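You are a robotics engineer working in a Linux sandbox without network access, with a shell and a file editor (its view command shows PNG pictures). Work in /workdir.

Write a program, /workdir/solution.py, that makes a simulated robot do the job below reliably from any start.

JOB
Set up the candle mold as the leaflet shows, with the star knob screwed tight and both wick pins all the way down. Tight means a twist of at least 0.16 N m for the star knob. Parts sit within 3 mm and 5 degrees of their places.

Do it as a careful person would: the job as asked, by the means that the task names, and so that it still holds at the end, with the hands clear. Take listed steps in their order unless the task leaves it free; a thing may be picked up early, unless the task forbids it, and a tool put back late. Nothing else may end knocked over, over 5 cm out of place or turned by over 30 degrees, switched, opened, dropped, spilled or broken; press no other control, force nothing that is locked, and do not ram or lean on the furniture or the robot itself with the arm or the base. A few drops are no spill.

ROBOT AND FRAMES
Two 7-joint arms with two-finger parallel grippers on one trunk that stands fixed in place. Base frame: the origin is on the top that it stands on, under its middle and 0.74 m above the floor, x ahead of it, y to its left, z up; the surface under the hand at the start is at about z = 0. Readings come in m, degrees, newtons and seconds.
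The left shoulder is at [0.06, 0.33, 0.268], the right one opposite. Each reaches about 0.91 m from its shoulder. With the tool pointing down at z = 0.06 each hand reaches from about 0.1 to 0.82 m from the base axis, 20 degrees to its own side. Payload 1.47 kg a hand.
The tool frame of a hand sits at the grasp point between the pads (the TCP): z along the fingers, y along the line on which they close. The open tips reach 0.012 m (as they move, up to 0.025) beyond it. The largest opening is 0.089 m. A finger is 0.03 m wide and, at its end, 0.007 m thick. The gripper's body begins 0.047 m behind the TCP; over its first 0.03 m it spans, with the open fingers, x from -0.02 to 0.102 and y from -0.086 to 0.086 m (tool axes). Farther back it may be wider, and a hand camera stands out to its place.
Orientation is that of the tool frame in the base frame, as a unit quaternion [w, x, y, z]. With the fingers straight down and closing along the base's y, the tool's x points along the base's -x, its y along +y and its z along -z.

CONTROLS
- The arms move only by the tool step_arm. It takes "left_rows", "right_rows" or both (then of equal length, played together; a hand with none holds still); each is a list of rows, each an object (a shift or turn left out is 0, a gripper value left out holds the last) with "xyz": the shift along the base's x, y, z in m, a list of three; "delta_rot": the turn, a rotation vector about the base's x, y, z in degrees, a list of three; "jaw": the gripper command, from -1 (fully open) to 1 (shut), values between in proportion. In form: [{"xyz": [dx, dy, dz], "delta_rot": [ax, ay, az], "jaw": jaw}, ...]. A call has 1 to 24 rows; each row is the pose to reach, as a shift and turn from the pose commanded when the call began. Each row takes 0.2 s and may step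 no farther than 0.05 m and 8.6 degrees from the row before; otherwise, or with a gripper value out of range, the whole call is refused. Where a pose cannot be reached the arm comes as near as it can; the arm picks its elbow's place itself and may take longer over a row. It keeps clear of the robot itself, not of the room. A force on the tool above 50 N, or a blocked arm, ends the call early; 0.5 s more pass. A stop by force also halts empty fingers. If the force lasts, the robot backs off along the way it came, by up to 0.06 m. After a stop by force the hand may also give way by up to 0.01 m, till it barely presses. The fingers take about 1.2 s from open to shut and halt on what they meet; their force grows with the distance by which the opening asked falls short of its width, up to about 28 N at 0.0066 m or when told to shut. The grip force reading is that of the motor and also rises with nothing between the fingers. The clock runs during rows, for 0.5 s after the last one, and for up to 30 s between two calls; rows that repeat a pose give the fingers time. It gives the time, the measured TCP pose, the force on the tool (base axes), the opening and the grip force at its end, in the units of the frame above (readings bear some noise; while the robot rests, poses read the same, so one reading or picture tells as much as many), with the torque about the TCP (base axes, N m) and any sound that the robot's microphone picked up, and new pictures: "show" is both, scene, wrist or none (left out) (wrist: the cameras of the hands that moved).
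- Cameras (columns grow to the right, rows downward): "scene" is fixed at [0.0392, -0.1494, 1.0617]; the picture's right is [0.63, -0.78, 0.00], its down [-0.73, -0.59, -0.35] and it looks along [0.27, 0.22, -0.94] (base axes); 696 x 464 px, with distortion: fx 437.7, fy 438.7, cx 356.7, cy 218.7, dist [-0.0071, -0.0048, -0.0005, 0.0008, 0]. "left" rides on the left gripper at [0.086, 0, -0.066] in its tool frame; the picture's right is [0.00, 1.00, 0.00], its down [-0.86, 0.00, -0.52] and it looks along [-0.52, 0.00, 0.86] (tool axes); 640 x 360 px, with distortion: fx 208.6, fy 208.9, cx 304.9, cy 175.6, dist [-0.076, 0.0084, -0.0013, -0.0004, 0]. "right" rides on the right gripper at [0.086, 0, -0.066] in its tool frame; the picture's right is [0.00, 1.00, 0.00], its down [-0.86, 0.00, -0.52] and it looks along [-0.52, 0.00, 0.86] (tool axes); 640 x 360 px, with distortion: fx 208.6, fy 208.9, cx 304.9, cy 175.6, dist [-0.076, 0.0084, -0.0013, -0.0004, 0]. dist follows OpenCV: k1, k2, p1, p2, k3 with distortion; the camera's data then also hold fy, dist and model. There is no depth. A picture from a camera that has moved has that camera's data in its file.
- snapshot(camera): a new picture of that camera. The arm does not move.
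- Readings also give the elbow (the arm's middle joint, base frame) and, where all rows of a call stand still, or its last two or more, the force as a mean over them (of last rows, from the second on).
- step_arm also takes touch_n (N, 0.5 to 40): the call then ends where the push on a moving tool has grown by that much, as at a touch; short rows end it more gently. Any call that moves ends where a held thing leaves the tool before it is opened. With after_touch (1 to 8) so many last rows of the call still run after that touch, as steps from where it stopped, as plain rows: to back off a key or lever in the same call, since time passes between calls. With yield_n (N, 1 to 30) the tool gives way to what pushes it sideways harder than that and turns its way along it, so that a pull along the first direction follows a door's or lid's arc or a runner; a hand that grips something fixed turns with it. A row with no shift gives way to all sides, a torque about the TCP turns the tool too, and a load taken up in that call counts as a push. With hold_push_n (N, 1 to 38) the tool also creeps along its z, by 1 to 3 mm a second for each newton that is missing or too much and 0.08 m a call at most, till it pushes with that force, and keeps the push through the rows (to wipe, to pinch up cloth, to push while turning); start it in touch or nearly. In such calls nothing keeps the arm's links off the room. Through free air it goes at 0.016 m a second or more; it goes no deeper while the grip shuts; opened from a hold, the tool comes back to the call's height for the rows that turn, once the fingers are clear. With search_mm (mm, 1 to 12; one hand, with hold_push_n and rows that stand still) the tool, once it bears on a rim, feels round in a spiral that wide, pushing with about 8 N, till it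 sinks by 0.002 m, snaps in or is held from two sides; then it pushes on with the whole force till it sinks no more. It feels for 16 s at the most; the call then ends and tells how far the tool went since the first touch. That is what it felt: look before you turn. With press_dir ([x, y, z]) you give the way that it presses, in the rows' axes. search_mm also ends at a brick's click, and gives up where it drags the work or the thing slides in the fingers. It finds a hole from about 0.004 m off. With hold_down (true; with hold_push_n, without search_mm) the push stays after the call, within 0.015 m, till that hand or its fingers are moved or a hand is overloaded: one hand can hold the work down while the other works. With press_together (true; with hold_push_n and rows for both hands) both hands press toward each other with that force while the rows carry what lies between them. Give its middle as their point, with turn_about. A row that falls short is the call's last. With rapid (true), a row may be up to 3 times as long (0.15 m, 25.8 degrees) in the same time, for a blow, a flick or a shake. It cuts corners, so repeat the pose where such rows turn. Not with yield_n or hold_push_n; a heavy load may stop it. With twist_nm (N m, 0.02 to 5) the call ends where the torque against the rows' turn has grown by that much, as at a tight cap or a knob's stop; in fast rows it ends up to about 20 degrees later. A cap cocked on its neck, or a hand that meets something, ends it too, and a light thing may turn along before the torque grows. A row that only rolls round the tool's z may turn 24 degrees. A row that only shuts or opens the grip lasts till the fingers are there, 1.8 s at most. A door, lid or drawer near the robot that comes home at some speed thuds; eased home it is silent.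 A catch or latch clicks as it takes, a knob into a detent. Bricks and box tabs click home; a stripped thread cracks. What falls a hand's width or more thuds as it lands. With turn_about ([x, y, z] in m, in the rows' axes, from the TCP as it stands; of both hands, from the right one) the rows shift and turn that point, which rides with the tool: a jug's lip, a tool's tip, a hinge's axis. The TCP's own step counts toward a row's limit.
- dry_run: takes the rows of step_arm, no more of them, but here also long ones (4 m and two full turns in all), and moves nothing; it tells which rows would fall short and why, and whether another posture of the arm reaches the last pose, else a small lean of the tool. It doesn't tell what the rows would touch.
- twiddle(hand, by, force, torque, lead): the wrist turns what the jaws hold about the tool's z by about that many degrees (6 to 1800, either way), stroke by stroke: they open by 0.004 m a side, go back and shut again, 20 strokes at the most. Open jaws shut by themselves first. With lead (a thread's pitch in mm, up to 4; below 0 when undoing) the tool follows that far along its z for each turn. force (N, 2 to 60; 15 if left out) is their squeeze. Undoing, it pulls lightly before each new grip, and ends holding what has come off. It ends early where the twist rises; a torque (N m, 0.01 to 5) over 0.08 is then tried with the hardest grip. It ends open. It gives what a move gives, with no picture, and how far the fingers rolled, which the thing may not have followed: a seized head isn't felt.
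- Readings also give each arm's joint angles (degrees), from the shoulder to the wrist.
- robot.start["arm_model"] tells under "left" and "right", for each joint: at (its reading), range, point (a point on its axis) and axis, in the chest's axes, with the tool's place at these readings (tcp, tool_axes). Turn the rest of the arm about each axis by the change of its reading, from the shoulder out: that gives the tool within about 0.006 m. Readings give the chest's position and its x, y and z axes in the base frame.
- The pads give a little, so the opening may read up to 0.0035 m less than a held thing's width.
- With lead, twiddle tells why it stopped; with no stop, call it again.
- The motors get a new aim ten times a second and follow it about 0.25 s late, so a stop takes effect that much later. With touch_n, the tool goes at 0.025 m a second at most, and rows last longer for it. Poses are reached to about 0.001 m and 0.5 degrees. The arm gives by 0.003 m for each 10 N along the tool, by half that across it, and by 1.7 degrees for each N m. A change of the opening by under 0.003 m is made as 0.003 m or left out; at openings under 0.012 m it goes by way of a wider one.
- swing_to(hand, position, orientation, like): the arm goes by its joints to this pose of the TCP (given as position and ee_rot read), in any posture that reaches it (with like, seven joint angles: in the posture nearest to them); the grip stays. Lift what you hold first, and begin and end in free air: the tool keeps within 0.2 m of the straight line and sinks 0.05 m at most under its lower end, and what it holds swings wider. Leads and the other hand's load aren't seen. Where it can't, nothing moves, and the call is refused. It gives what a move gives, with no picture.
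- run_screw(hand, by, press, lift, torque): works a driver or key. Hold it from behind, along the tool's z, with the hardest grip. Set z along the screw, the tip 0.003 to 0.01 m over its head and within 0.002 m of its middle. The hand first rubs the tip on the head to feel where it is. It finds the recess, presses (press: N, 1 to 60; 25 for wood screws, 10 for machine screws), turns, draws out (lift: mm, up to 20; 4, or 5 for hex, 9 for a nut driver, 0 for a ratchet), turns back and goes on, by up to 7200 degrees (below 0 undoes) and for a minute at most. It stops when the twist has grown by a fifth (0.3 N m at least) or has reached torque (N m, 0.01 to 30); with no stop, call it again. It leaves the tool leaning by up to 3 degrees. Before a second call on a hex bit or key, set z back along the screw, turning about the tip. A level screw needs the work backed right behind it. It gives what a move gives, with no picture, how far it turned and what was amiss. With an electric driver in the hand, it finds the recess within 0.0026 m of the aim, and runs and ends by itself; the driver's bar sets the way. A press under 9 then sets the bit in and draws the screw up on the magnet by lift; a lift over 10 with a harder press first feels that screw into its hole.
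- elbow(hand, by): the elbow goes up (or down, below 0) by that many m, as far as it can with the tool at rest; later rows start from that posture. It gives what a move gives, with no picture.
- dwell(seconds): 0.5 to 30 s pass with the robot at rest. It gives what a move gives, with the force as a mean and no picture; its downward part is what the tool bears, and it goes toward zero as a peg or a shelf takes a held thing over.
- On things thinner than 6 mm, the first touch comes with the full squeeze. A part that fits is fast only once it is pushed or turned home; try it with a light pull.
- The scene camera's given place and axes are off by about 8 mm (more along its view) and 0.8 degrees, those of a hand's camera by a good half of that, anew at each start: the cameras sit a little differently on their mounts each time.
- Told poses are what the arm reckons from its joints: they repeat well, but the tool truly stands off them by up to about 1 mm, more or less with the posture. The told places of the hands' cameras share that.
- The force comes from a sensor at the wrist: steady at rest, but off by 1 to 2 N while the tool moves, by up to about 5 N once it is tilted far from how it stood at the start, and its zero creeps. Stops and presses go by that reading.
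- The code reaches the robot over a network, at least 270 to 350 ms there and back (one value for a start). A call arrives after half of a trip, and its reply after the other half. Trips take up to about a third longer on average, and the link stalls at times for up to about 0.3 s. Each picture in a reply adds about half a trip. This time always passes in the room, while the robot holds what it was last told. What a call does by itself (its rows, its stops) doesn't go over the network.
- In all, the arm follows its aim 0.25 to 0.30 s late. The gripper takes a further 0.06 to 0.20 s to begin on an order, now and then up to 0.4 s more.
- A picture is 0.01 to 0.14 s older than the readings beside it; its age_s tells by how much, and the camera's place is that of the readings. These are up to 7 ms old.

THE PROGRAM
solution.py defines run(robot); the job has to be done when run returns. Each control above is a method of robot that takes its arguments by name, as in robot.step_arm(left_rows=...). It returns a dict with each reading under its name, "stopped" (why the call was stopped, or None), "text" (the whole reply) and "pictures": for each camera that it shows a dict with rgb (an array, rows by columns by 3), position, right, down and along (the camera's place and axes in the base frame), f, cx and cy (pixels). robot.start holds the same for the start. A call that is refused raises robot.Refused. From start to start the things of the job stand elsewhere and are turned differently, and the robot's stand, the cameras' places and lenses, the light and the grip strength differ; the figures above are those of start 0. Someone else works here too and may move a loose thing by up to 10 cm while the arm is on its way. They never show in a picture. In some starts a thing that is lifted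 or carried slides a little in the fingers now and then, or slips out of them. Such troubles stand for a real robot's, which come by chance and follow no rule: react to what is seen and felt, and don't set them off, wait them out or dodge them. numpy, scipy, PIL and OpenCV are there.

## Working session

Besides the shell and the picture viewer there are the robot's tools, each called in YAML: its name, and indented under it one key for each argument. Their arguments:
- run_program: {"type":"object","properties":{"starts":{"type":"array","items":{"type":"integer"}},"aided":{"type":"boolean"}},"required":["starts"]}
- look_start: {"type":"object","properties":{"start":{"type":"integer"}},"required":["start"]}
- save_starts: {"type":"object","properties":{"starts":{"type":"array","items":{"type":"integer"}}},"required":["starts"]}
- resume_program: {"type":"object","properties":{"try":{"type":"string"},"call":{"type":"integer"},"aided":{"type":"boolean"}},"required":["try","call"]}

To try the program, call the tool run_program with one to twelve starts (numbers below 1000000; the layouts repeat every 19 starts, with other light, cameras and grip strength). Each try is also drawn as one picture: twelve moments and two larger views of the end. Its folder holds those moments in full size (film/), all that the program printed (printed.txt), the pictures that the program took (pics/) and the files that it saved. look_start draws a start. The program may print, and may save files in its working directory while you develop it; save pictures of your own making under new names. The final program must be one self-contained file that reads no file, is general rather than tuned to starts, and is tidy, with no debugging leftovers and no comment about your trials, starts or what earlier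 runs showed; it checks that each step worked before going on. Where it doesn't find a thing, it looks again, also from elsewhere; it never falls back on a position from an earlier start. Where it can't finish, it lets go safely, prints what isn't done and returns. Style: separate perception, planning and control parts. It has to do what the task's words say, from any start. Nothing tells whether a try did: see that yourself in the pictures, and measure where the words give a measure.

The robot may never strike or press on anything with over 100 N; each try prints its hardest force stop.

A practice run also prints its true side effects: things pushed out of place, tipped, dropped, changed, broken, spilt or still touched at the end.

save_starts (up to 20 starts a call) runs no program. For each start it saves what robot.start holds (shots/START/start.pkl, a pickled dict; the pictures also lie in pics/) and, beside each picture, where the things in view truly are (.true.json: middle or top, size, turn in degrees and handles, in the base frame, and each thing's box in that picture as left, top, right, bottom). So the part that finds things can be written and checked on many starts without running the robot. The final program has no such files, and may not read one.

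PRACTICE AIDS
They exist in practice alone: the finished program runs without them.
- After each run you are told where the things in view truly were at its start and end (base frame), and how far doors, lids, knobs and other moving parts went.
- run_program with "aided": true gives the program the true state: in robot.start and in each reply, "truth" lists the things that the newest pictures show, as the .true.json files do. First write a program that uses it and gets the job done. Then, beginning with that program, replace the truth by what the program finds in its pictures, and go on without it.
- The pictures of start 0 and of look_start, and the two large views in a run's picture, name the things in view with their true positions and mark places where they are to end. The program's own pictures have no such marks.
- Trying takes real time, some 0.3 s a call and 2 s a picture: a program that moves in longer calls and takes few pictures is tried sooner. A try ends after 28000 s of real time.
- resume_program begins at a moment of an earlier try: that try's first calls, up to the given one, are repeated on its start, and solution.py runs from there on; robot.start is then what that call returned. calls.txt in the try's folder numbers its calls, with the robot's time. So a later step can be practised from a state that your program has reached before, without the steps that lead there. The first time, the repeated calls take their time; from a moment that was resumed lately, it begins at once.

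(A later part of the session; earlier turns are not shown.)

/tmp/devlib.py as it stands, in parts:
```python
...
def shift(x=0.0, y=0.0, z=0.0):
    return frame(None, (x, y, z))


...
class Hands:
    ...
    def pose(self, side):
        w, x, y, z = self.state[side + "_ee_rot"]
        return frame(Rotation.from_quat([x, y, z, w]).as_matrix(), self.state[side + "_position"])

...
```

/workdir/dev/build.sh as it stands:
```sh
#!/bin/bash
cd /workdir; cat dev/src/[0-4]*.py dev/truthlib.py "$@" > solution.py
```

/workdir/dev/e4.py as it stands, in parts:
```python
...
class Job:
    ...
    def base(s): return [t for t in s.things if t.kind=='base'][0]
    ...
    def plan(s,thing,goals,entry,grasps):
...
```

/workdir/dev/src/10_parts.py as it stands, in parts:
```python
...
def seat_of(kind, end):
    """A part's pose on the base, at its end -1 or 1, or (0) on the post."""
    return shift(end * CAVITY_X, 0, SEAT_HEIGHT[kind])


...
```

```bash
cd /workdir/dev; cat e4.py; cat truthlib.py; cat data.py; cat p1.py; cat p7.py
```

```text
import pickle,time
STEPS=[("seal",-1),("seal",1),("tube",-1),("tube",1),("yoke",0),("knob",0),("pin",-1),("pin",1)]
OTHER={'left':'right','right':'left'}
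def down(x,y,z,yaw,pitch=0): return shift(x,y,z)@spin('z',yaw)@spin('x',180)@spin('y',pitch)
class Job:
    def __init__(s,robot):
        s.H=Hands(robot); s.robot=robot; s.arms={h:Arm(h,robot.start) for h in SIDES}; s.log=[]
        s.things=things_from_truth(robot.start['truth']); s.placed=[]; s.parked=set()
    def shot(s,h,tag):
        o=s.H.call('snapshot',camera=h)
        s.log.append(dict(tag=tag,side=h,pic=o['pictures'][h],state={k:v for k,v in s.H.state.items() if k not in('pictures','text','truth','arm_model')},truth=o['truth']))
        pickle.dump(s.log[-1],open('view%03d.pkl'%len(s.log),'wb')); s.log[-1]=None
        seen=things_from_truth(o['truth'])
        for t in seen:
            if t.kind=='holder': continue
            same=[u for u in s.things if u.kind==t.kind]
            n={'seal':2,'tube':2,'pin':2,'board':2}.get(t.kind,1)
            d=[np.linalg.norm(u.pose[:3,3]-t.pose[:3,3]) for u in same]
            if len(same)<n and min(d+[1])>0.03: s.things.append(t); continue
            u=same[int(np.argmin(d))]
            if u is getattr(s,'held',None): s.truth_held=t
            if t.kind in('seal','pin') or (t.kind=='tube' and t.tilt<45): u.pose=frame(u.pose[:3,:3] if u.tilt<1 else None,t.pose[:3,3])
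            else: u.pose=t.pose
        return o
    @property
    def base(s): return [t for t in s.things if t.kind=='base'][0]
    def space(s,h,without=None,joints=None):
        return Space(s.arms[h],[t for t in s.things if t is not without],s.arms[OTHER[h]],s.H.joints(OTHER[h]) if joints is None else joints)
    def travel(s,h,q,without=None,load=None):
        barred=[]; s.parked.discard(h)
        for k in range(4):
            path=plan_swings(s.space(h,without),s.H.joints(h),q,s.H.opening(h),load,barred)
            if path is None: raise Trouble('no way')
            try:
                for n in path: a=s.H.joints(h); s.H.swing(s.arms[h],n)
                return
            except Trouble as e: print('refused',h,a.tolist(),n.round(1).tolist(),e); barred.append((a,n))
        raise Trouble('no way')
    def posture(s,h,T):
        qs=s.arms[h].postures(T); return qs[np.argmin(s.arms[h].strain(qs))]
    def park_joints(s,h):
        g=1 if h=='left' else -1
        return s.posture(h,down(0.2,g*0.6,0.40,g*60))
    def park(s,h):
        if h not in s.parked: s.travel(h,s.park_joints(h)); s.parked.add(h)
    def state(s,h,tag):
        st=s.H.state; print('  ',tag,st['time_s'],st[h+'_position'],s.H.force(h).tolist(),st[h+'_ft_torque'],s.H.opening(h),(st['stopped'] or '')[:int(200 if 'search' in tag or 'tw' in tag else 0)])
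    def survey(s):
        s.H.call('step_arm',**{h+'_rows':[{'xyz':[0,0,(0.38-s.H.pose(h)[2,3])*k/3]} for k in (1,2,3)] for h in SIDES})
        for h,g in (('right',-1),('left',1)):
            s.park(OTHER[h])
            for T in (down(0.32,g*0.2,0.38,0,15),down(0.5,0,0.38,-g*90,15)):
                s.travel(h,s.posture(h,T)); s.shot(h,'survey')
            b=s.base.pose
            yaw0=np.degrees(np.arctan2(b[1,3]-g*0.33,b[0,3]-0.06))
            for dy in (-100,0,100):
                T=down(b[0,3],b[1,3],0.20,yaw0+dy)@shift(-0.03)
                qs=s.arms[h].postures(T)
                if not len(qs): print('no cal pose'); continue
                try: s.travel(h,s.posture(h,T)); s.shot(h,'cal')
                except Trouble as e: print('cal',h,dy,e)
    def plan(s,thing,goals,entry,grasps):
        best=None; kind=thing.kind; twins=twins_of(kind)
        spaces={h:s.space(h,thing,s.park_joints(OTHER[h])) for h in SIDES}
        for g in sorted(grasps,key=lambda g:g.cost):
            if best and g.cost+0.5>best[0]: break
            for h in SIDES:
                take=best_visit(spaces[h],kind,thing.pose@twins,g,s.H.joints(h),True,0.05 if kind=='pin' else 0.02)
                put=take and best_visit(spaces[h],kind,goals@twins,g,take.joints,False,entry)
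                if put and (best is None or g.cost+take.cost+put.cost<best[0]): best=(g.cost+take.cost+put.cost,h,g,take,put)
        return best
    def take(s,thing,h,g,v):
        s.park(OTHER[h]); s.travel(h,v.joints); was=thing.pose.copy(); s.shot(h,thing.kind+' hover')
        if np.linalg.norm(was[:3,3]-thing.pose[:3,3])>0.005: raise Trouble('moved')
        s.H.move(h,[v.way_in[1]],opening=g.wide); s.shot(h,thing.kind+' near')
        if np.linalg.norm(was[:3,3]-thing.pose[:3,3])>0.005: s.H.move(h,[v.way_in[0]]); raise Trouble('moved')
        s.H.move(h,[v.way_in[2]],touch_n=5); s.state(h,'at'); s.H.grip(h,0); s.state(h,'shut')
        s.H.move(h,v.way_out); s.held=thing
        thing.pose=s.H.pose(h)@invert(g.pose); s.shot(h,thing.kind+' lifted')
        load=Thing(thing.kind,invert(g.pose)); s.measure(h,load)
        return load
    def measure(s,h,load):
        c=carry(invert(s.H.pose(h)),s.truth_held.centre); c0=carry(load.pose,[0,0,s.truth_held.height/2])
        print('   in hand',((c-c0)*1000).round(1),s.truth_held.raw['tilt'],s.H.opening(h))
        if np.linalg.norm(c-c0)>0.03: raise SystemExit('lost')
        load.pose[:3,3]+=c-c0
    def put(s,thing,h,g,load,end,v):
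        kind=thing.kind; entry=ENTRY_DEPTH[kind]; was=s.base.pose.copy()
        s.travel(h,v.joints,without=thing,load=load); thing.pose=s.H.pose(h)@load.pose; s.shot(h,kind+' over'); s.measure(h,load)
        part=s.base.pose@invert(was)@v.way_in[2]@invert(g.pose)
        T=part@invert(load.pose)
        s.H.move(h,[moved(T,(0,0,entry+0.012))]); thing.pose=s.H.pose(h)@load.pose; s.shot(h,kind+' above')
        s.H.move(h,[moved(T,(0,0,entry+0.004))]); s.state(h,'ready'); print('   seat z',T[2,3].round(4))
        for k in range(8):
            left=s.H.pose(h)[2,3]-T[2,3]+0.004
            goal=moved(T,(0,0,left-0.004-min(left,0.023)))
            st=s.H.move(h,[goal],step=0.001,touch_n=3); s.state(h,'down')
            if st or left<0.023: break
        thing.pose=s.H.pose(h)@load.pose; s.shot(h,kind+' touched'); print('   ',s.truth_held.raw)
        if kind=='knob':
            for k in range(4):
                o=s.H.call('twiddle',hand=h,by=1080,lead=1.25,torque=0.2); s.state(h,'twiddle'); print('   ',o['text'][:500]); s.shot(h,'knob turned'); print('   ',s.truth_held.raw,s.base.pose[:3,3],heading(s.base.pose))
                if o['stopped']: break
        else:
            for f in (5,10,20,30):
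                s.H.call('step_arm',**{h+'_rows':[{}]*4},hold_push_n=f,press_dir=[0,0,-1]); s.state(h,'push %d'%f)
            s.shot(h,kind+' pushed'); print('   ',s.truth_held.raw)
        s.H.grip(h,g.wide); P=s.H.pose(h); s.H.move(h,[P@shift(z=-0.04)]); s.shot(h,kind+' released'); print('   ',s.truth_held.raw,s.base.pose[:3,3],heading(s.base.pose))
        s.held=None; s.H.move(h,[v.way_out[1]],opening=FULL_OPENING); s.placed.append(thing); s.shot(h,kind+' done')
    def run(s):
        s.survey()
        for kind,end in STEPS:
            for attempt in range(3):
                try:
                    plans=[(s.plan(t,s.base.pose@seat_of(kind,end),ENTRY_DEPTH[kind]+0.01,[g for g in grasps_of(kind) if kind!='knob' or g.pitch==0]),t) for t in s.things if t.kind==kind and t not in s.placed]
                    (cost,h,g,take,put),t=min([p for p in plans if p[0]],key=lambda p:p[0][0])
                    print(kind,end,h,'pitch',g.pitch,'cost',round(cost,1),'t',s.H.state['time_s'])
                    load=s.take(t,h,g,take); s.put(t,h,g,load,end,put); break
                except Trouble as e: print('trouble',e)
        for h in SIDES: s.park(h)
def run(robot): Job(robot).run()

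def things_from_truth(truth):
    out=[]
    for t in truth:
        kind=t['name'].split()[-1]; c=np.array(t['centre']); R=spin('z',t['yaw'])
        if kind=='leaflet': T=shift(c[0],c[1])@R@shift(y=-0.0965)
        elif kind=='board': T=shift(c[0],c[1])@R
        else: T=shift(*c)@R@spin('x',t['tilt'] if t['tilt']>3 else 0)@shift(z=-t['size'][2]/2)
        out.append(Thing(kind,T)); out[-1].centre=c; out[-1].height=t['size'][2]; out[-1].raw={k:t[k] for k in('centre','yaw','tilt')}
        if kind=='pin' and abs(c[2]-0.07)<0.003: out.append(Thing('holder',shift(c[0],c[1])))
    return out
import pickle,glob,sys,json,numpy as np,cv2
sys.path.insert(0,'/workdir/dev')
from sheet import sheet
np.set_printoptions(precision=4,suppress=True,linewidth=200)
def load(run):
    fs=sorted(glob.glob(f'/workdir/runs/{run}/view*.pkl'))
    return [pickle.load(open(f,'rb')) for f in fs] if fs else pickle.load(open(f'/workdir/runs/{run}/log.pkl','rb'))
def tile(ims,cols,out):
    ims=list(ims)
    while len(ims)%cols: ims.append(np.zeros_like(ims[0]))
    cv2.imwrite(out,np.vstack([np.hstack(ims[i:i+cols]) for i in range(0,len(ims),cols)])[:,:,::-1])
RUNS=sorted(r.split('/')[-1] for r in glob.glob('/workdir/runs/009*'))
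import subprocess,importlib.util
def lib():
    src=''.join(open(f).read() for f in sorted(glob.glob('/workdir/dev/src/[0-5]*.py')))+open('/workdir/dev/truthlib.py').read()
    open('/tmp/devlib.py','w').write(src); sys.path.insert(0,'/tmp'); import devlib; return devlib
S=lib()
def tool_of(v,side=None):
    side=side or v['side']; w,x,y,z=v['state'][side+'_ee_rot']; return S.frame(S.Rotation.from_quat([x,y,z,w]).as_matrix(),v['state'][side+'_position'])
def new_mounts(): return {h:S.Mount(np.array([0.086,0,-0.066])) for h in S.SIDES}
def view_of(v,mounts): return S.View(v['pic'],mounts[v['side']],tool_of(v),v['state'][v['side']+'_opening'])
def draw(view,things,reach=3,zoom=1,box=None,others=()):
    im=view.rgb; x0=y0=0
    if box is not None:
        c=view.pixels(box[0][None])[0]; x0=int(np.clip(c[0]-box[1],0,640-2*box[1])); y0=int(np.clip(c[1]-box[2],0,360-2*box[2])); im=im[y0:y0+2*box[2],x0:x0+2*box[1]]
    im=cv2.resize(im,None,fx=zoom,fy=zoom,interpolation=cv2.INTER_CUBIC)
    mem=[(t,k,p,[s.at(p) for s in S.SOLIDS[k]]) for t in list(things)+[o for o in others if o not in things] for k,p in t.members()]
    for t,k,p,own in mem:
        if k=='holder' or t not in things: continue
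        P,sl,off,sure=S.find_edges(view,k,p,[s for m in mem if m[3] is not own for s in m[3]],reach)
        if len(P):
            for u,o,s in zip((view.pixels(P)-(x0,y0)+0.5)*zoom-0.5,off,sure):
                good=s*np.exp(-o*o/2); cv2.circle(im,tuple(np.round(u).astype(int).tolist()),int(zoom>2),(0,255,0) if good>0.4 else (255,0,255),-1)
    return im
from data import *
import time
def calib(r):
    L=load(r); M=new_mounts()
    for h in S.SIDES:
        cal=[v for v in L if v['tag'] in('survey','cal') and v['side']==h]; V=[view_of(v,M) for v in cal]; tr={}
        if not cal: continue
        for v in cal:
            for t in v['truth']: tr[(t['name'],tuple(t['centre']))]=t
        T=S.things_from_truth(tr.values()); use=[t for t in T if t.kind in('base','seal','yoke','board','tube') and t.tilt<3]
        for t in use: t.doubt=S.spread((0.01,0.01,0.0003),(0.1,0.1,5))
        S.fit(use,V,T,(8,5,3,2,2),[M[h]])
    return L,M
from p1 import *
COL=[S.drum(0.065,0,0.33).at(S.shift(0.06,y)) for y in(-0.33,0.33)]
def report(sc,truth,verbose):
    T=[t for t in S.things_from_truth(truth) if t.kind!='holder']; out=''
    for k in S.KIT:
        for t in [t for t in T if t.kind==k]:
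            c=[u for u in sc.things if u.kind==k]
            cen=lambda u:S.carry(u.pose,[0,0,t.height/2]) if k not in('leaflet','board') else u.pose[:3,3]
            ref=t.centre if k not in('leaflet','board') else t.pose[:3,3]
            if not c: out+=f' {k}:MISSING'; continue
            u=min(c,key=lambda u:np.linalg.norm(cen(u)-ref)); e=np.linalg.norm(cen(u)-ref)*1000; dt=u.tilt-t.raw['tilt']
            sh=[(a,b) for a,b,x in sc.debug[k] if x is u]; sh=sh[0] if sh else (0,0)
            out+=f' {k[:2]}:{e:.1f}'+(f'/T{u.tilt:.0f}vs{t.raw["tilt"]}' if abs(dt)>4 or t.raw['tilt']>4 else '')+f'({sh[0]:.2f})'
        rej=[(a,b) for a,b,x in sc.debug[k] if all(np.linalg.norm(x.middle-u.middle)>0.03 for u in sc.of_kind(k))]
        if rej and max(rej)[0]>0.25: out+=f' [rej {max(rej)[0]:.2f},{max(rej)[1]:.2f}]'
    return out
def truth_of(cal):
    tr={}
    for v in cal:
        for t in v['truth']: tr[(t['name'],tuple(t['centre']))]=t
    return list(tr.values())
if __name__=='__main__':
  for r in sys.argv[1:] or RUNS+['007_start5']:
    L,M=calib(r); cal=[v for v in L if v['tag'] in('survey','cal')]
    t0=time.time(); sc=S.Scene(COL); M0=new_mounts(); sc.discover([view_of(v,M0) for v in cal[:2]],S.KIT,1); print(r,'raw %.1fs'%(time.time()-t0),report(sc,truth_of(cal),0))
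    t0=time.time(); sc=S.Scene(COL); sc.discover([view_of(v,M) for v in cal],S.KIT); print('      cal %.1fs'%(time.time()-t0),report(sc,truth_of(cal),0),flush=True)
```

View /workdir/start0/pics/000_scene.png

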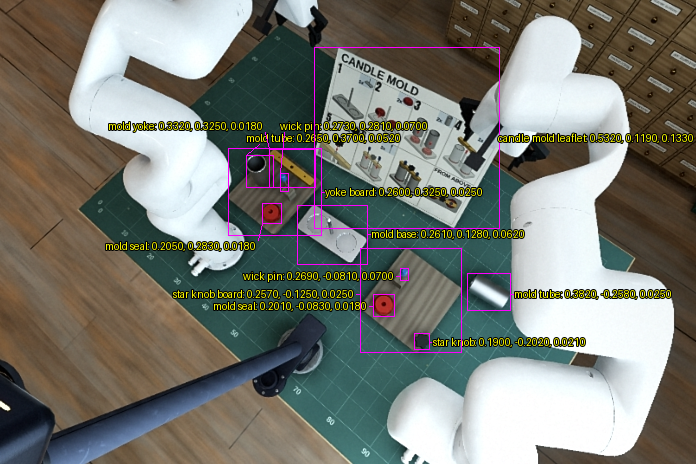

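```bash
cd /workdir/dev; python3 - <<'E'
s=open('e4.py').read()
s=s.replace("s.plan(t,s.base.pose@seat_of(kind,end),","s.plan(t,s.base.pose@seat_of(kind,end)@shift(z=0.0015*(kind=='seal')),")
s=s.replace("for f in (5,10,20,30):","for f in ((5,) if kind=='seal' else (5,10,20)):")
s=s.replace("except Trouble as e: print('trouble',e)","except (Trouble,ValueError) as e: print('trouble',e)")
open('e4.py','w').write(s)
E
./build.sh dev/e4.py; cd ..; python3 -c "import solution"
```

```text
(no output)
```

run_program:
  starts: [7,5]
  aided: true

```text
start 7: the program ran to its end; ended at 546 s after 234 calls; force stops 0; side effects: none; picture: runs/010_start7/film.png
truly, at the start (base frame, m): mold base middle [0.25, 0.12, 0.062], turned -63.0 degrees; mold seal middle [0.205, 0.283, 0.018], turned -90.0 degrees; mold tube middle [0.265, 0.37, 0.052], turned -90.0 degrees; wick pin middle [0.273, 0.281, 0.07], turned -90.0 degrees; mold seal middle [0.177, -0.169, 0.018], turned -154.0 degrees; mold tube middle [0.252, -0.175, 0.052], turned 81.0 degrees; wick pin middle [0.271, -0.081, 0.07], turned -90.0 degrees; mold yoke middle [0.332, 0.325, 0.018], turned -90.0 degrees; star knob middle [0.224, -0.094, 0.021], turned -164.0 degrees; star knob board middle [0.26, -0.125, 0.025], turned -90.0 degrees; candle mold leaflet middle [0.505, 0.151, 0.133], turned -83.0 degrees; yoke board middle [0.26, 0.325, 0.025], turned -90.0 degrees
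truly, at the end (base frame, m): mold base middle [0.25, 0.12, 0.062], turned -63.0 degrees; mold seal middle [0.271, 0.08, 0.019], turned -110.0 degrees; mold tube middle [0.271, 0.08, 0.062], turned -97.0 degrees; wick pin middle [0.271, 0.081, 0.08], turned -75.0 degrees; mold seal middle [0.23, 0.16, 0.019], turned -63.0 degrees; mold tube middle [0.231, 0.16, 0.062], turned 94.0 degrees; wick pin middle [0.23, 0.161, 0.08], turned -111.0 degrees; mold yoke middle [0.25, 0.12, 0.108], turned -63.0 degrees; star knob middle [0.25, 0.12, 0.128], turned 109.0 degrees
.8
   at 434.3 [0.2713, -0.0808, 0.135] [-0.2, 0.0, 0.2] [0.01, -0.02, 0.0] 0.0315 
   shut 436.0 [0.2713, -0.0809, 0.1351] [0.0, 0.1, 0.3] [0.01, -0.03, 0.01] 0.0141 
   in hand [-0.8 -0.1 -0.7] 0 0.0141
   in hand [1.2 0.4 1.4] 0 0.0141
   ready 444.9 [0.2298, 0.1606, 0.2457] [0.0, 0.2, 0.3] [-0.01, 0.0, 0.01] 0.0141 
   seat z 0.1455
   down 450.6 [0.2298, 0.1606, 0.2224] [-0.4, 0.2, 0.1] [-0.01, -0.05, 0.01] 0.0141 
   down 456.3 [0.2298, 0.1601, 0.1999] [0.2, 0.3, 0.3] [0.04, -0.05, 0.01] 0.0141 
   down 461.9 [0.23, 0.1604, 0.1761] [-0.4, 0.4, 0.0] [-0.05, -0.06, 0.0] 0.0141 
   down 467.6 [0.2299, 0.1608, 0.1533] [0.3, 0.5, 0.1] [0.0, -0.03, 0.0] 0.0141 
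   down 470.6 [0.2296, 0.1604, 0.1448] [0.1, 0.3, 0.9] [-0.05, -0.09, 0.01] 0.0141 
    {'centre': [0.23, 0.16, 0.08], 'yaw': -111.0, 'tilt': 0}
   push 5 472.7 [0.2297, 0.1606, 0.1448] [-0.8, -2.0, 6.2] [-0.15, -0.02, 0.02] 0.0141 
   push 10 474.4 [0.2298, 0.1608, 0.1447] [-0.7, -3.6, 10.7] [-0.18, -0.02, 0.03] 0.0141 
   push 20 476.1 [0.2299, 0.1619, 0.1422] [-2.3, -5.7, 17.6] [-0.27, 0.1, 0.01] 0.0141 
    {'centre': [0.23, 0.161, 0.08], 'yaw': -111.0, 'tilt': 1}
    {'centre': [0.23, 0.161, 0.08], 'yaw': -111.0, 'tilt': 1} [0.25 0.12 0.  ] -63.0
pin 1 right pitch 0 cost 1.5 t 481.7
   at 491.4 [0.2713, 0.2793, 0.1358] [-0.6, 0.3, 0.0] [-0.03, -0.09, 0.01] 0.0315 
   shut 493.0 [0.2713, 0.2793, 0.1354] [-0.5, 0.3, 0.0] [-0.02, -0.08, 0.01] 0.0137 
   in hand [ 0.3 -0.3 -0.2] 1 0.0137
   in hand [0.5 0.8 0.8] 1 0.0137
   ready 502.1 [0.2706, 0.0809, 0.2459] [0.2, 0.2, 0.1] [-0.01, 0.03, 0.0] 0.0137 
   seat z 0.1454
   down 507.8 [0.2707, 0.0808, 0.2227] [-0.4, 0.1, -0.1] [0.0, -0.07, 0.01] 0.0137 
   down 513.5 [0.2707, 0.0807, 0.1997] [-0.4, 0.2, -0.2] [-0.01, -0.06, 0.01] 0.0137 
   down 519.1 [0.2705, 0.0809, 0.1757] [-0.4, 0.5, 0.0] [-0.06, -0.06, 0.01] 0.0137 
   down 524.8 [0.2702, 0.0809, 0.1536] [-0.5, 0.4, 0.5] [0.0, -0.08, 0.01] 0.0137 
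   down 528.1 [0.2705, 0.0815, 0.1452] [-0.3, 0.5, 0.3] [-0.04, -0.06, 0.01] 0.0137 
    {'centre': [0.271, 0.08, 0.08], 'yaw': -75.0, 'tilt': 0}
   push 5 530.2 [0.2705, 0.0816, 0.1452] [-0.1, -0.3, 4.8] [-0.14, -0.04, 0.01] 0.0137 
   push 10 531.9 [0.2706, 0.0819, 0.1451] [-1.4, -2.9, 10.4] [-0.18, -0.01, 0.01] 0.0137 
   push 20 533.6 [0.271, 0.0825, 0.1421] [-4.0, -5.5, 17.3] [-0.2, 0.07, 0.01] 0.0137 
    {'centre': [0.271, 0.081, 0.08], 'yaw': -75.0, 'tilt': 0}
    {'centre': [0.271, 0.081, 0.08], 'yaw': -75.0, 'tilt': 0} [0.25 0.12 0.  ] -63.0

start 5: the program ran to its end; ended at 550 s after 237 calls; force stops 0; side effects: none; picture: runs/010_start5/film.png
truly, at the start (base frame, m): mold base middle [0.52, 0.053, 0.062], turned -177.0 degrees; mold seal middle [0.683, 0.095, 0.018], turned 180.0 degrees; mold tube middle [0.77, 0.035, 0.052], turned 180.0 degrees; wick pin middle [0.681, 0.027, 0.07], turned 180.0 degrees; mold seal middle [0.317, 0.095, 0.018], turned 180.0 degrees; mold tube middle [0.224, 0.114, 0.052], turned 38.0 degrees; wick pin middle [0.319, 0.027, 0.07], turned 180.0 degrees; mold yoke middle [0.725, -0.032, 0.018], turned 180.0 degrees; star knob middle [0.243, -0.039, 0.021], turned -128.0 degrees; candle mold leaflet middle [0.581, -0.221, 0.133], turned 169.0 degrees; star knob board middle [0.275, 0.04, 0.025], turned 180.0 degrees
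truly, at the end (base frame, m): mold base middle [0.52, 0.053, 0.062], turned -177.0 degrees; mold seal middle [0.566, 0.055, 0.019], turned 124.0 degrees; mold tube middle [0.475, 0.05, 0.062], turned -176.0 degrees; wick pin middle [0.475, 0.051, 0.08], turned 171.0 degrees; mold seal middle [0.475, 0.05, 0.019], turned -140.0 degrees; mold tube middle [0.566, 0.055, 0.062], turned -8.0 degrees; wick pin middle [0.565, 0.055, 0.08], turned 124.0 degrees; mold yoke middle [0.52, 0.053, 0.108], turned -177.0 degrees; star knob middle [0.52, 0.053, 0.128], turned 111.0 degrees
2, 0.053, 0.128], 'yaw': 114.0, 'tilt': 0} [0.52  0.053 0.   ] -177.0
pin -1 left pitch 0 cost 1.6 t 419.9
   at 439.4 [0.3193, 0.027, 0.1347] [0.6, 0.5, -0.5] [-0.07, 0.09, 0.0] 0.0321 
   shut 441.2 [0.3194, 0.0269, 0.1349] [0.6, 0.5, -0.6] [-0.07, 0.07, 0.0] 0.0141 
   in hand [-0.1 -0.6 -0.7] 1 0.0141
   in hand [0.6 0.8 1.4] 1 0.0141
   ready 452.0 [0.5663, 0.0552, 0.2456] [1.0, 0.9, -1.2] [-0.1, 0.12, 0.0] 0.0141 
   seat z 0.1455
   down 457.8 [0.5651, 0.0547, 0.2227] [0.7, 0.5, -0.7] [-0.08, 0.1, 0.0] 0.0141 
   down 463.5 [0.5651, 0.0557, 0.1993] [0.9, 0.4, -0.7] [-0.06, 0.12, 0.0] 0.0141 
   down 469.4 [0.5657, 0.0554, 0.1765] [1.1, 0.7, -0.6] [-0.09, 0.16, 0.01] 0.0141 
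   down 475.1 [0.5651, 0.0552, 0.1539] [0.7, 0.6, -0.5] [-0.08, 0.1, 0.01] 0.0141 
   down 478.0 [0.5658, 0.055, 0.1461] [0.7, 0.8, -0.8] [-0.1, 0.1, -0.01] 0.0141 
    {'centre': [0.565, 0.055, 0.081], 'yaw': 124.0, 'tilt': 0}
   push 5 480.3 [0.5655, 0.0549, 0.1448] [-2.3, 2.7, 6.4] [-0.04, 0.19, -0.02] 0.0141 
   push 10 482.0 [0.5657, 0.0549, 0.1447] [-3.7, 3.9, 9.5] [-0.06, 0.24, -0.02] 0.0141 
   push 20 483.7 [0.5667, 0.0547, 0.1421] [-3.3, 4.8, 17.3] [-0.01, 0.3, -0.04] 0.0141 
    {'centre': [0.565, 0.055, 0.08], 'yaw': 124.0, 'tilt': 0}
    {'centre': [0.565, 0.055, 0.08], 'yaw': 124.0, 'tilt': 0} [0.52  0.053 0.   ] -177.0
pin 1 left pitch 0 cost 1.5 t 489.7
   at 499.1 [0.6809, 0.027, 0.1347] [0.6, 0.2, -0.4] [-0.02, 0.09, 0.0] 0.0315 
   shut 500.7 [0.6809, 0.027, 0.1349] [0.6, 0.3, -0.1] [-0.03, 0.1, 0.01] 0.0135 
   in hand [ 1.3 -0.3  0.8] 1 0.0135
   in hand [-0.2  0.9 -1.3] 1 0.0135
   ready 511.1 [0.4753, 0.0498, 0.2442] [1.2, 0.3, -0.6] [-0.04, 0.18, 0.0] 0.0135 
   seat z 0.1443
   down 516.8 [0.4764, 0.0504, 0.2211] [1.3, 0.9, -0.7] [-0.09, 0.19, 0.0] 0.0135 
   down 522.6 [0.4762, 0.0505, 0.198] [0.9, 0.7, -0.7] [-0.03, 0.14, 0.0] 0.0135 
   down 528.3 [0.4763, 0.0504, 0.175] [0.6, 1.4, -0.9] [-0.03, 0.14, 0.0] 0.0135 
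   down 531.5 [0.476, 0.0503, 0.1664] [0.7, 1.8, -0.9] [-0.09, 0.2, 0.0] 0.0135 
    {'centre': [0.475, 0.051, 0.102], 'yaw': 171.0, 'tilt': 1}
   push 5 533.9 [0.4762, 0.0502, 0.1581] [-0.9, 3.3, 0.5] [0.0, 0.25, 0.0] 0.0135 
   push 10 535.6 [0.4755, 0.0505, 0.1444] [-2.1, 4.2, 2.8] [0.0, 0.25, 0.0] 0.0135 
   push 20 537.4 [0.4769, 0.0499, 0.1419] [-7.4, 8.4, 18.9] [0.08, 0.45, 0.01] 0.0135 
    {'centre': [0.476, 0.05, 0.08], 'yaw': 171.0, 'tilt': 0}
    {'centre': [0.475, 0.051, 0.08], 'yaw': 171.0, 'tilt': 0} [0.52  0.053 0.   ] -177.0
```

```bash
cd /workdir/runs; sed -n '1,400p' 010_start7/printed.txt | grep -v '^   down' | cut -c1-420 | head -95
```

```text
seal -1 left pitch 0 cost 3.9 t 46.9
   at 72.1 [0.1767, -0.168, 0.0335] [0.3, 0.3, 0.1] [-0.03, 0.05, 0.01] 0.068 
   shut 74.3 [0.1766, -0.1684, 0.0348] [0.4, 0.7, 2.6] [0.02, 0.07, 0.0] 0.0448 
   in hand [ 0.2 -1.4 -1. ] 1 0.0448
   in hand [0.3 0.7 1.3] 1 0.0448
   ready 82.7 [0.2294, 0.1599, 0.0436] [0.3, 0.5, -0.5] [-0.07, 0.04, 0.0] 0.0448 
   seat z 0.0374
    {'centre': [0.23, 0.16, 0.021], 'yaw': -62.0, 'tilt': 1}
   push 5 87.4 [0.2293, 0.1603, 0.0378] [0.6, -0.7, 2.2] [-0.05, 0.11, 0.03] 0.0448 
    {'centre': [0.229, 0.16, 0.021], 'yaw': -62.0, 'tilt': 1}
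    {'centre': [0.23, 0.16, 0.019], 'yaw': -63.0, 'tilt': 0} [0.25 0.12 0.  ] -63.0
seal 1 left pitch 30 cost 8.1 t 93.0
   at 106.0 [0.2055, 0.2785, 0.039] [0.9, 0.0, -0.4] [0.04, 0.12, 0.07] 0.0676 
   shut 108.2 [0.2054, 0.2779, 0.0397] [0.4, 0.5, 3.8] [0.07, 0.17, 0.09] 0.0456 
   in hand [-0.4  0.6  0.1] 0 0.0456
   in hand [ 1.  -0.5  0.3] 0 0.0456
   ready 116.0 [0.2687, 0.0748, 0.0476] [0.6, 0.3, -0.8] [0.01, 0.06, 0.04] 0.0456 
   seat z 0.0416
    {'centre': [0.271, 0.079, 0.02], 'yaw': -111.0, 'tilt': 0}
   push 5 120.7 [0.2688, 0.0744, 0.0419] [-0.6, 2.0, 5.3] [-0.02, -0.05, 0.07] 0.0456 
    {'centre': [0.271, 0.079, 0.02], 'yaw': -111.0, 'tilt': 0}
    {'centre': [0.27, 0.079, 0.019], 'yaw': -111.0, 'tilt': 0} [0.25 0.12 0.  ] -63.0
tube -1 left pitch 10 cost 1.4 t 126.2
   at 140.7 [0.2518, -0.1752, 0.0879] [0.5, 0.4, -0.2] [-0.04, 0.07, 0.02] 0.0669 
   shut 143.3 [0.2515, -0.1752, 0.0879] [0.5, 0.3, 0.1] [-0.05, 0.08, 0.02] 0.049 
   in hand [-0.6  0.8  0.3] 0 0.049
   in hand [ 0.5 -1.2  1.2] 0 0.049
   ready 151.6 [0.23, 0.1602, 0.1107] [0.6, 0.5, -0.9] [-0.07, 0.09, 0.02] 0.049 
   seat z 0.0994
    {'centre': [0.23, 0.16, 0.068], 'yaw': 94.0, 'tilt': 0}
   push 5 156.6 [0.2302, 0.1598, 0.099] [-0.2, 1.6, 3.8] [0.0, 0.18, 0.0] 0.049 
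   push 10 158.2 [0.2306, 0.1593, 0.0988] [-0.7, 2.2, 7.8] [-0.03, 0.18, 0.0] 0.049 
   push 20 159.9 [0.2308, 0.158, 0.093] [-1.6, 1.8, 11.9] [0.03, 0.18, 0.01] 0.049 
    {'centre': [0.231, 0.159, 0.062], 'yaw': 94.0, 'tilt': 0}
    {'centre': [0.231, 0.16, 0.063], 'yaw': 94.0, 'tilt': 0} [0.25 0.12 0.  ] -63.0
tube 1 right pitch 10 cost 1.5 t 165.5
   at 183.5 [0.2653, 0.3705, 0.0881] [-0.3, 0.3, 0.7] [-0.04, -0.06, 0.0] 0.0669 
   shut 185.8 [0.2654, 0.3704, 0.0879] [-0.3, 0.1, 0.9] [-0.03, -0.07, -0.01] 0.0483 
   in hand [-0.5 -1.   1.9] 1 0.0483
   in hand [1.5 0.8 0.1] 0 0.0483
   ready 195.3 [0.2706, 0.0784, 0.1117] [-0.3, 0.6, -0.5] [-0.06, -0.04, 0.01] 0.0483 
   seat z 0.0997
    {'centre': [0.27, 0.079, 0.063], 'yaw': -99.0, 'tilt': 0}
   push 5 201.4 [0.271, 0.0794, 0.0991] [-1.4, -0.4, 4.2] [-0.09, -0.02, -0.01] 0.0483 
   push 10 203.1 [0.2718, 0.0797, 0.0987] [-3.1, -1.5, 9.6] [-0.09, 0.07, 0.02] 0.0483 
   push 20 204.8 [0.2721, 0.0801, 0.0949] [-2.9, -2.0, 14.7] [-0.13, 0.08, -0.03] 0.0483 
    {'centre': [0.272, 0.08, 0.062], 'yaw': -97.0, 'tilt': 0}
    {'centre': [0.272, 0.079, 0.063], 'yaw': -97.0, 'tilt': 0} [0.25 0.12 0.  ] -63.0
yoke 0 right pitch 0 cost 3.1 t 210.6
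   at 219.9 [0.3321, 0.3247, 0.0374] [0.0, 0.6, -0.1] [-0.08, 0.0, 0.0] 0.0376 
   shut 221.6 [0.3321, 0.3248, 0.0378] [-0.1, 0.2, 0.3] [-0.08, 0.02, 0.0] 0.0201 
   in hand [ 0.2 -0.2 -1.1] 0 0.0201
   in hand [ 0.4 -0.5  1.6] 0 0.0201
   ready 229.3 [0.2503, 0.1195, 0.1512] [0.0, 0.6, -0.6] [-0.08, 0.0, 0.0] 0.0201 
   seat z 0.1283
    {'centre': [0.25, 0.12, 0.108], 'yaw': -63.0, 'tilt': 0}
   push 5 238.7 [0.2513, 0.1199, 0.1279] [-0.7, -0.7, 3.7] [-0.2, -0.06, -0.01] 0.0201 
   push 10 240.4 [0.2512, 0.1199, 0.1278] [-0.9, -2.7, 9.0] [-0.23, -0.04, 0.0] 0.0201 
   push 20 242.0 [0.2512, 0.1199, 0.1276] [-3.0, -7.7, 18.5] [-0.22, 0.02, -0.01] 0.0201 
    {'centre': [0.251, 0.12, 0.108], 'yaw': -63.0, 'tilt': 0}
    {'centre': [0.251, 0.12, 0.108], 'yaw': -63.0, 'tilt': 0} [0.251 0.12  0.   ] -63.0
knob 0 left pitch 0 cost 1.3 t 248.2
   at 264.9 [0.2245, -0.0935, 0.0447] [0.4, 0.3, -0.2] [-0.05, 0.07, 0.01] 0.0502 
   shut 266.6 [0.2244, -0.0935, 0.0449] [0.4, 0.4, -0.1] [-0.05, 0.06, 0.01] 0.0319 
   in hand [-1.3  0.2  0.3] 0 0.0319
   in hand [0.5 0.4 0.3] 0 0.0319
   ready 274.8 [0.2505, 0.1206, 0.1643] [0.3, 0.5, -0.2] [-0.08, 0.06, 0.01] 0.0319 
   seat z 0.153
    {'centre': [0.25, 0.12, 0.135], 'yaw': -123.0, 'tilt': 0}
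   twiddle 343.6 [0.25, 0.1202, 0.1568] [0.3, 0.6, -0.2] [-0.09, 0.04, 0.01] 0.0479 
    time_s: 343.6
left_position: [0.25, 0.1202, 0.1568]
left_ee_rot: [0.004, -0.476, 0.88, -0.005]
left_contact_force: [0.3, 0.6, -0.2]
left_mean force: [0.09, 0.22, -0.11]
left_ft_torque: [-0.09, 0.04, 0.01]
left_opening: 0.0479
left_grasp_force: 0.0
left_joint angles: [62.9, -34.6, -15.0, 159.4, -10.8, 54.2, -66.5]
left_elbow: [0.015, 0.4471, 0.538]
right_position: [0.2002, -0.5984, 0.3993]
right_ee_rot: [0.001, 0.866, -0.5, 0.001]
right_contact_force: [-0.8, 0.1, 0.2]
right_mean force: [-0.84, 0.
    {'centre': [0.25, 0.12, 0.131], 'yaw': -123.0, 'tilt': 0} [0.25 0.12 0.  ] -63.0
   twiddle 408.2 [0.2502, 0.1204, 0.155] [0.3, 0.5, -0.3] [-0.09, 0.05, 0.01] 0.0479 the twist at the wrist rose to the torque asked for
    time_s: 408.2
left_position: [0.2502, 0.1204, 0.155]
left_ee_rot: [0.007, 0.086, 0.996, -0.005]
left_contact_force: [0.3, 0.5, -0.3]
left_mean force: [0.35, 0.57, -0.41]
left_ft_torque: [-0.09, 0.05, 0.01]
left_opening: 0.0479
left_grasp_force: 0.1
left_joint angles: [80.0, -39.1, -32.1, 159.1, -24.0, 56.8, -122.5]
```

View /workdir/runs/010_start7/film.png

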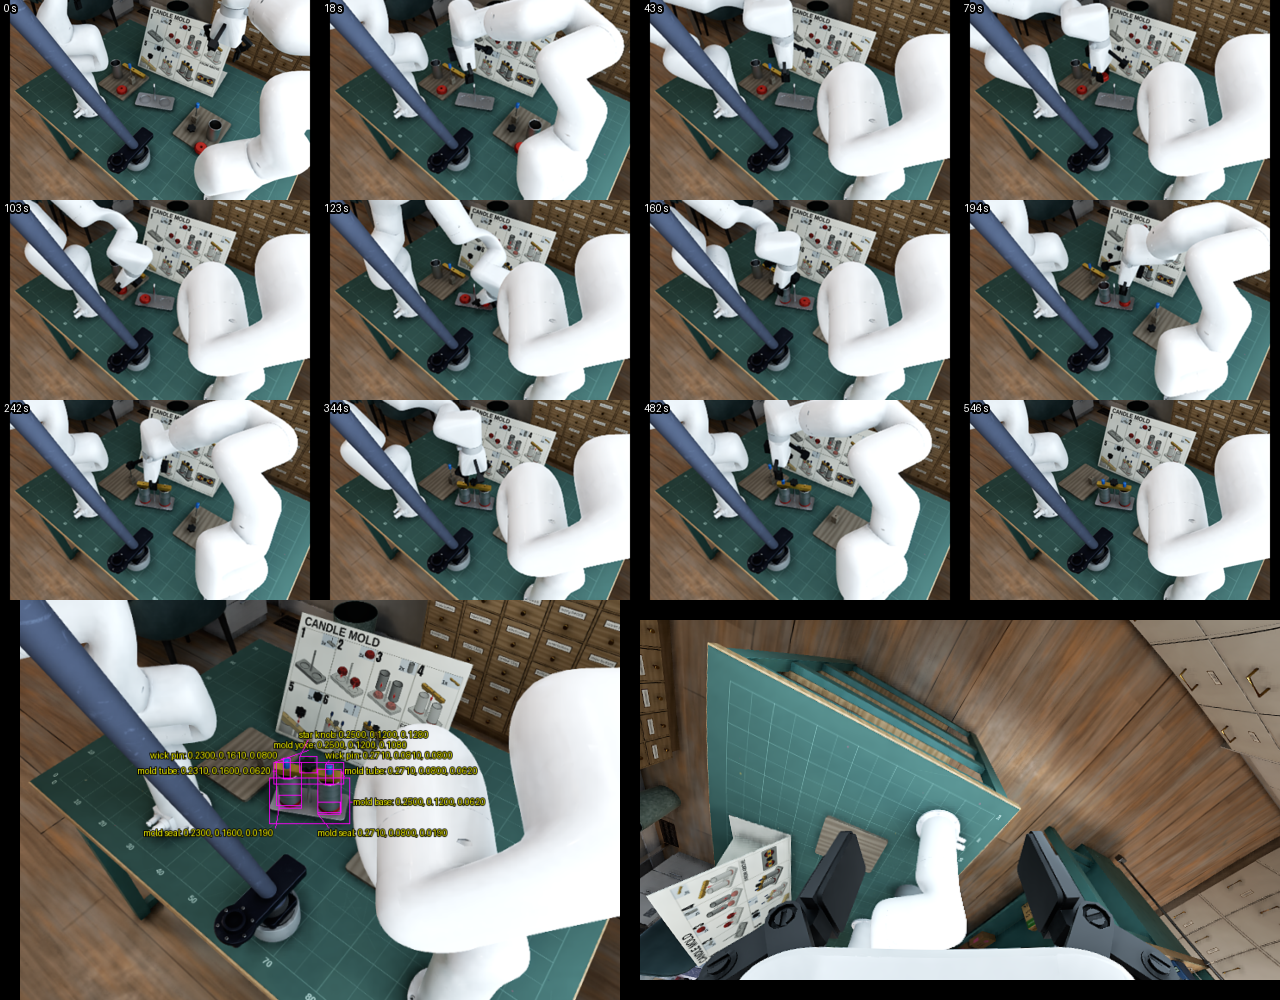

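```bash
cd /workdir/runs; ls -l --time-style=full-iso 010_start7 | awk '{print $7,$9}' | sed -n '2,8p;60,80p'; grep -n -A3 'twiddle ' 010_start7/printed.txt | cut -c1-200 | head -5; grep "centre.*128\|centre.*131\|centre.*13" 010_start7/printed.txt | head; grep -i twiddle 010_start*/calls.txt | cut -c1-400; sed -n '/^knob/,/^pin/p' 010_start5/printed.txt | grep -v '^left_\|^right_' | cut -c1-250; ls 010_start7 | grep -v view
```

```text
00:00:00.000000000 calls.txt
12:55:35.756262129 film
00:00:00.000000000 film.png
12:54:36.480849773 pics
12:54:25.434893179 printed.txt
12:00:03.299453488 solution.py
12:00:46.515861377 view001.pkl
12:25:03.848439853 view053.pkl
12:25:31.831296183 view054.pkl
12:25:42.484380039 view055.pkl
12:26:28.876022892 view056.pkl
12:26:36.588340233 view057.pkl
12:27:10.378064320 view058.pkl
12:27:24.085643196 view059.pkl
12:27:33.200897830 view060.pkl
12:27:59.807215275 view061.pkl
12:34:43.735505412 view062.pkl
12:42:09.761661112 view063.pkl
12:42:21.797866880 view064.pkl
12:42:38.271294057 view065.pkl
12:43:35.059295016 view066.pkl
12:43:44.008294092 view067.pkl
12:44:15.361230450 view068.pkl
12:44:35.312291788 view069.pkl
12:44:43.617934976 view070.pkl
12:47:16.273309697 view071.pkl
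12:48:12.255956122 view072.pkl
12:48:37.496280912 view073.pkl
77:   twiddle 343.6 [0.25, 0.1202, 0.1568] [0.3, 0.6, -0.2] [-0.09, 0.04, 0.01] 0.0479 
78-    time_s: 343.6
79-left_position: [0.25, 0.1202, 0.1568]
80-left_ee_rot: [0.004, -0.476, 0.88, -0.005]
--
    {'centre': [0.25, 0.12, 0.135], 'yaw': -123.0, 'tilt': 0}
    {'centre': [0.25, 0.12, 0.131], 'yaw': -123.0, 'tilt': 0} [0.25 0.12 0.  ] -63.0
    {'centre': [0.25, 0.12, 0.128], 'yaw': 110.0, 'tilt': 0} [0.25 0.12 0.  ] -63.0
    {'centre': [0.25, 0.12, 0.128], 'yaw': 110.0, 'tilt': 0} [0.25 0.12 0.  ] -63.0
010_start5/calls.txt:167 339.4 s twiddle
010_start5/calls.txt:169 413.0 s twiddle
010_start7/calls.txt:165 343.6 s twiddle
010_start7/calls.txt:167 408.2 s twiddle
knob 0 right pitch 0 cost 0.8 t 250.6
   at 258.8 [0.244, -0.0388, 0.0449] [-0.1, 0.5, 0.2] [-0.07, -0.02, 0.0] 0.0495 
   shut 260.6 [0.2439, -0.0389, 0.0451] [0.0, 0.5, 0.3] [-0.05, -0.01, 0.0] 0.0321 
   in hand [-0.4  0.1  0.5] 1 0.0321
   in hand [-0.  -0.4  0.7] 0 0.0321
   ready 270.1 [0.5208, 0.0521, 0.1652] [0.3, 0.3, 0.1] [-0.05, 0.04, 0.0] 0.0321 
   seat z 0.1535
   down 272.3 [0.5206, 0.0524, 0.1596] [0.1, 0.4, 0.4] [-0.07, 0.06, 0.01] 0.0321 
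    {'centre': [0.52, 0.053, 0.135], 'yaw': -117.0, 'tilt': 0}
   twiddle 339.4 [0.5197, 0.0523, 0.1571] [0.5, 0.1, 0.1] [-0.02, 0.08, 0.0] 0.048 
    time_s: 339.4
    {'centre': [0.52, 0.053, 0.131], 'yaw': -68.0, 'tilt': 0} [0.52  0.053 0.   ] -177.0
   twiddle 413.0 [0.5196, 0.0529, 0.1545] [0.3, 0.3, 0.3] [-0.03, 0.03, 0.0] 0.048 the twist at the wrist rose to the torque asked for
    time_s: 413.0
r
    {'centre': [0.52, 0.053, 0.128], 'yaw': 114.0, 'tilt': 0} [0.52  0.053 0.   ] -177.0
    {'centre': [0.52, 0.053, 0.128], 'yaw': 114.0, 'tilt': 0} [0.52  0.053 0.   ] -177.0
pin -1 left pitch 0 cost 1.6 t 419.9
calls.txt
film
film.png
pics
printed.txt
solution.py
```

```bash
cd /workdir/runs; grep -B1 -A12 '^tube' 010_start5/printed.txt | cut -c1-200 | head -50;  grep -A14 '^tube -1' 010_start7/printed.txt | grep 'down\|ready' | cut -c1-200; grep -A14 '^yoke' 010_start*/printed.txt | grep 'down\|ready\|seat' | cut -c1-200; grep -A12 '^knob' 010_start7/printed.txt | grep 'down\|ready\|seat' | cut -c1-200
```

```text
    {'centre': [0.476, 0.051, 0.019], 'yaw': -140.0, 'tilt': 0} [0.52  0.053 0.   ] -177.0
tube -1 right pitch 0 cost 0.6 t 114.5
   at 129.9 [0.2235, 0.1133, 0.0871] [0.0, 0.2, -0.1] [-0.02, 0.0, -0.01] 0.0669 
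   shut 132.1 [0.2235, 0.1133, 0.0871] [0.2, 0.3, 0.3] [-0.02, 0.03, -0.01] 0.0492 
   in hand [ 0.7 -0.1 -0.4] 0 0.0492
   in hand [-0.6 -0.6  0.9] 0 0.0492
   ready 142.0 [0.5639, 0.0547, 0.1092] [0.0, 0.2, -0.8] [-0.04, 0.0, -0.01] 0.0492 
   seat z 0.0981
   down 146.1 [0.5652, 0.055, 0.0979] [0.4, 0.1, 0.5] [0.0, 0.05, -0.01] 0.0492 
    {'centre': [0.566, 0.055, 0.063], 'yaw': -8.0, 'tilt': 0}
   push 5 148.4 [0.5655, 0.0552, 0.0979] [-1.4, -1.0, 4.5] [-0.11, 0.11, -0.01] 0.0492 
   push 10 150.1 [0.5655, 0.0554, 0.098] [-2.5, -2.2, 9.8] [-0.15, 0.13, -0.02] 0.0492 
   push 20 151.9 [0.5672, 0.0553, 0.0908] [-2.3, -2.7, 11.9] [-0.15, 0.11, -0.01] 0.0492 
    {'centre': [0.566, 0.056, 0.062], 'yaw': -8.0, 'tilt': 0}
    {'centre': [0.566, 0.056, 0.063], 'yaw': -8.0, 'tilt': 0} [0.52  0.053 0.   ] -177.0
tube 1 left pitch 20 cost 1.6 t 159.1
   at 174.7 [0.7691, 0.0354, 0.088] [0.6, 0.3, 0.0] [-0.04, 0.09, -0.03] 0.0669 
   shut 176.9 [0.7697, 0.0349, 0.0885] [0.5, 0.1, 0.2] [-0.01, 0.09, -0.01] 0.0492 
   in hand [ 1.8 -0.4 -2.4] 0 0.0492
   in hand [-1.1  0.5  3.9] 0 0.0492
   ready 185.8 [0.4739, 0.0507, 0.1116] [0.4, -0.1, -0.2] [0.03, 0.09, 0.0] 0.0492 
   seat z 0.1001
   down 190.1 [0.4739, 0.0508, 0.0994] [0.5, -0.2, 0.7] [-0.03, 0.08, -0.01] 0.0492 
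    {'centre': [0.474, 0.05, 0.063], 'yaw': -177.0, 'tilt': 0}
   push 5 192.3 [0.4737, 0.0512, 0.0993] [-0.5, -0.3, 5.3] [0.04, 0.13, 0.01] 0.0492 
   push 10 194.1 [0.4745, 0.0507, 0.0993] [-2.1, 1.0, 8.7] [0.02, 0.08, 0.0] 0.0492 
   push 20 195.8 [0.4757, 0.0501, 0.0915] [-1.2, 0.7, 11.2] [0.03, 0.04, -0.03] 0.0492 
    {'centre': [0.475, 0.05, 0.062], 'yaw': -176.0, 'tilt': 0}
   ready 151.6 [0.23, 0.1602, 0.1107] [0.6, 0.5, -0.9] [-0.07, 0.09, 0.02] 0.049 
   down 154.4 [0.2299, 0.16, 0.1039] [0.4, 0.4, -1.1] [-0.04, 0.05, 0.02] 0.049 
010_start5/printed.txt-   ready 231.3 [0.5156, 0.053, 0.1529] [0.0, 0.3, -1.0] [-0.03, 0.02, -0.01] 0.0201 
010_start5/printed.txt-   seat z 0.1298
010_start5/printed.txt-   down 237.1 [0.5163, 0.0529, 0.1303] [0.4, 0.1, -1.0] [0.0, 0.03, -0.01] 0.0201 
010_start5/printed.txt-   down 238.5 [0.5161, 0.0531, 0.1301] [0.2, -0.1, 0.3] [0.01, 0.11, -0.01] 0.0201 
010_start7/printed.txt-   ready 229.3 [0.2503, 0.1195, 0.1512] [0.0, 0.6, -0.6] [-0.08, 0.0, 0.0] 0.0201 
010_start7/printed.txt-   seat z 0.1283
010_start7/printed.txt-   down 235.0 [0.2511, 0.1194, 0.1282] [0.0, -0.1, -0.1] [-0.12, -0.1, 0.01] 0.0201 
010_start7/printed.txt-   down 236.6 [0.2511, 0.1197, 0.1279] [0.0, 0.3, 0.3] [-0.12, -0.09, 0.01] 0.0201 
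   ready 274.8 [0.2505, 0.1206, 0.1643] [0.3, 0.5, -0.2] [-0.08, 0.06, 0.01] 0.0319 
   seat z 0.153
   down 276.9 [0.2508, 0.1209, 0.1594] [0.9, -0.4, -0.8] [-0.04, 0.06, 0.01] 0.0319 
```

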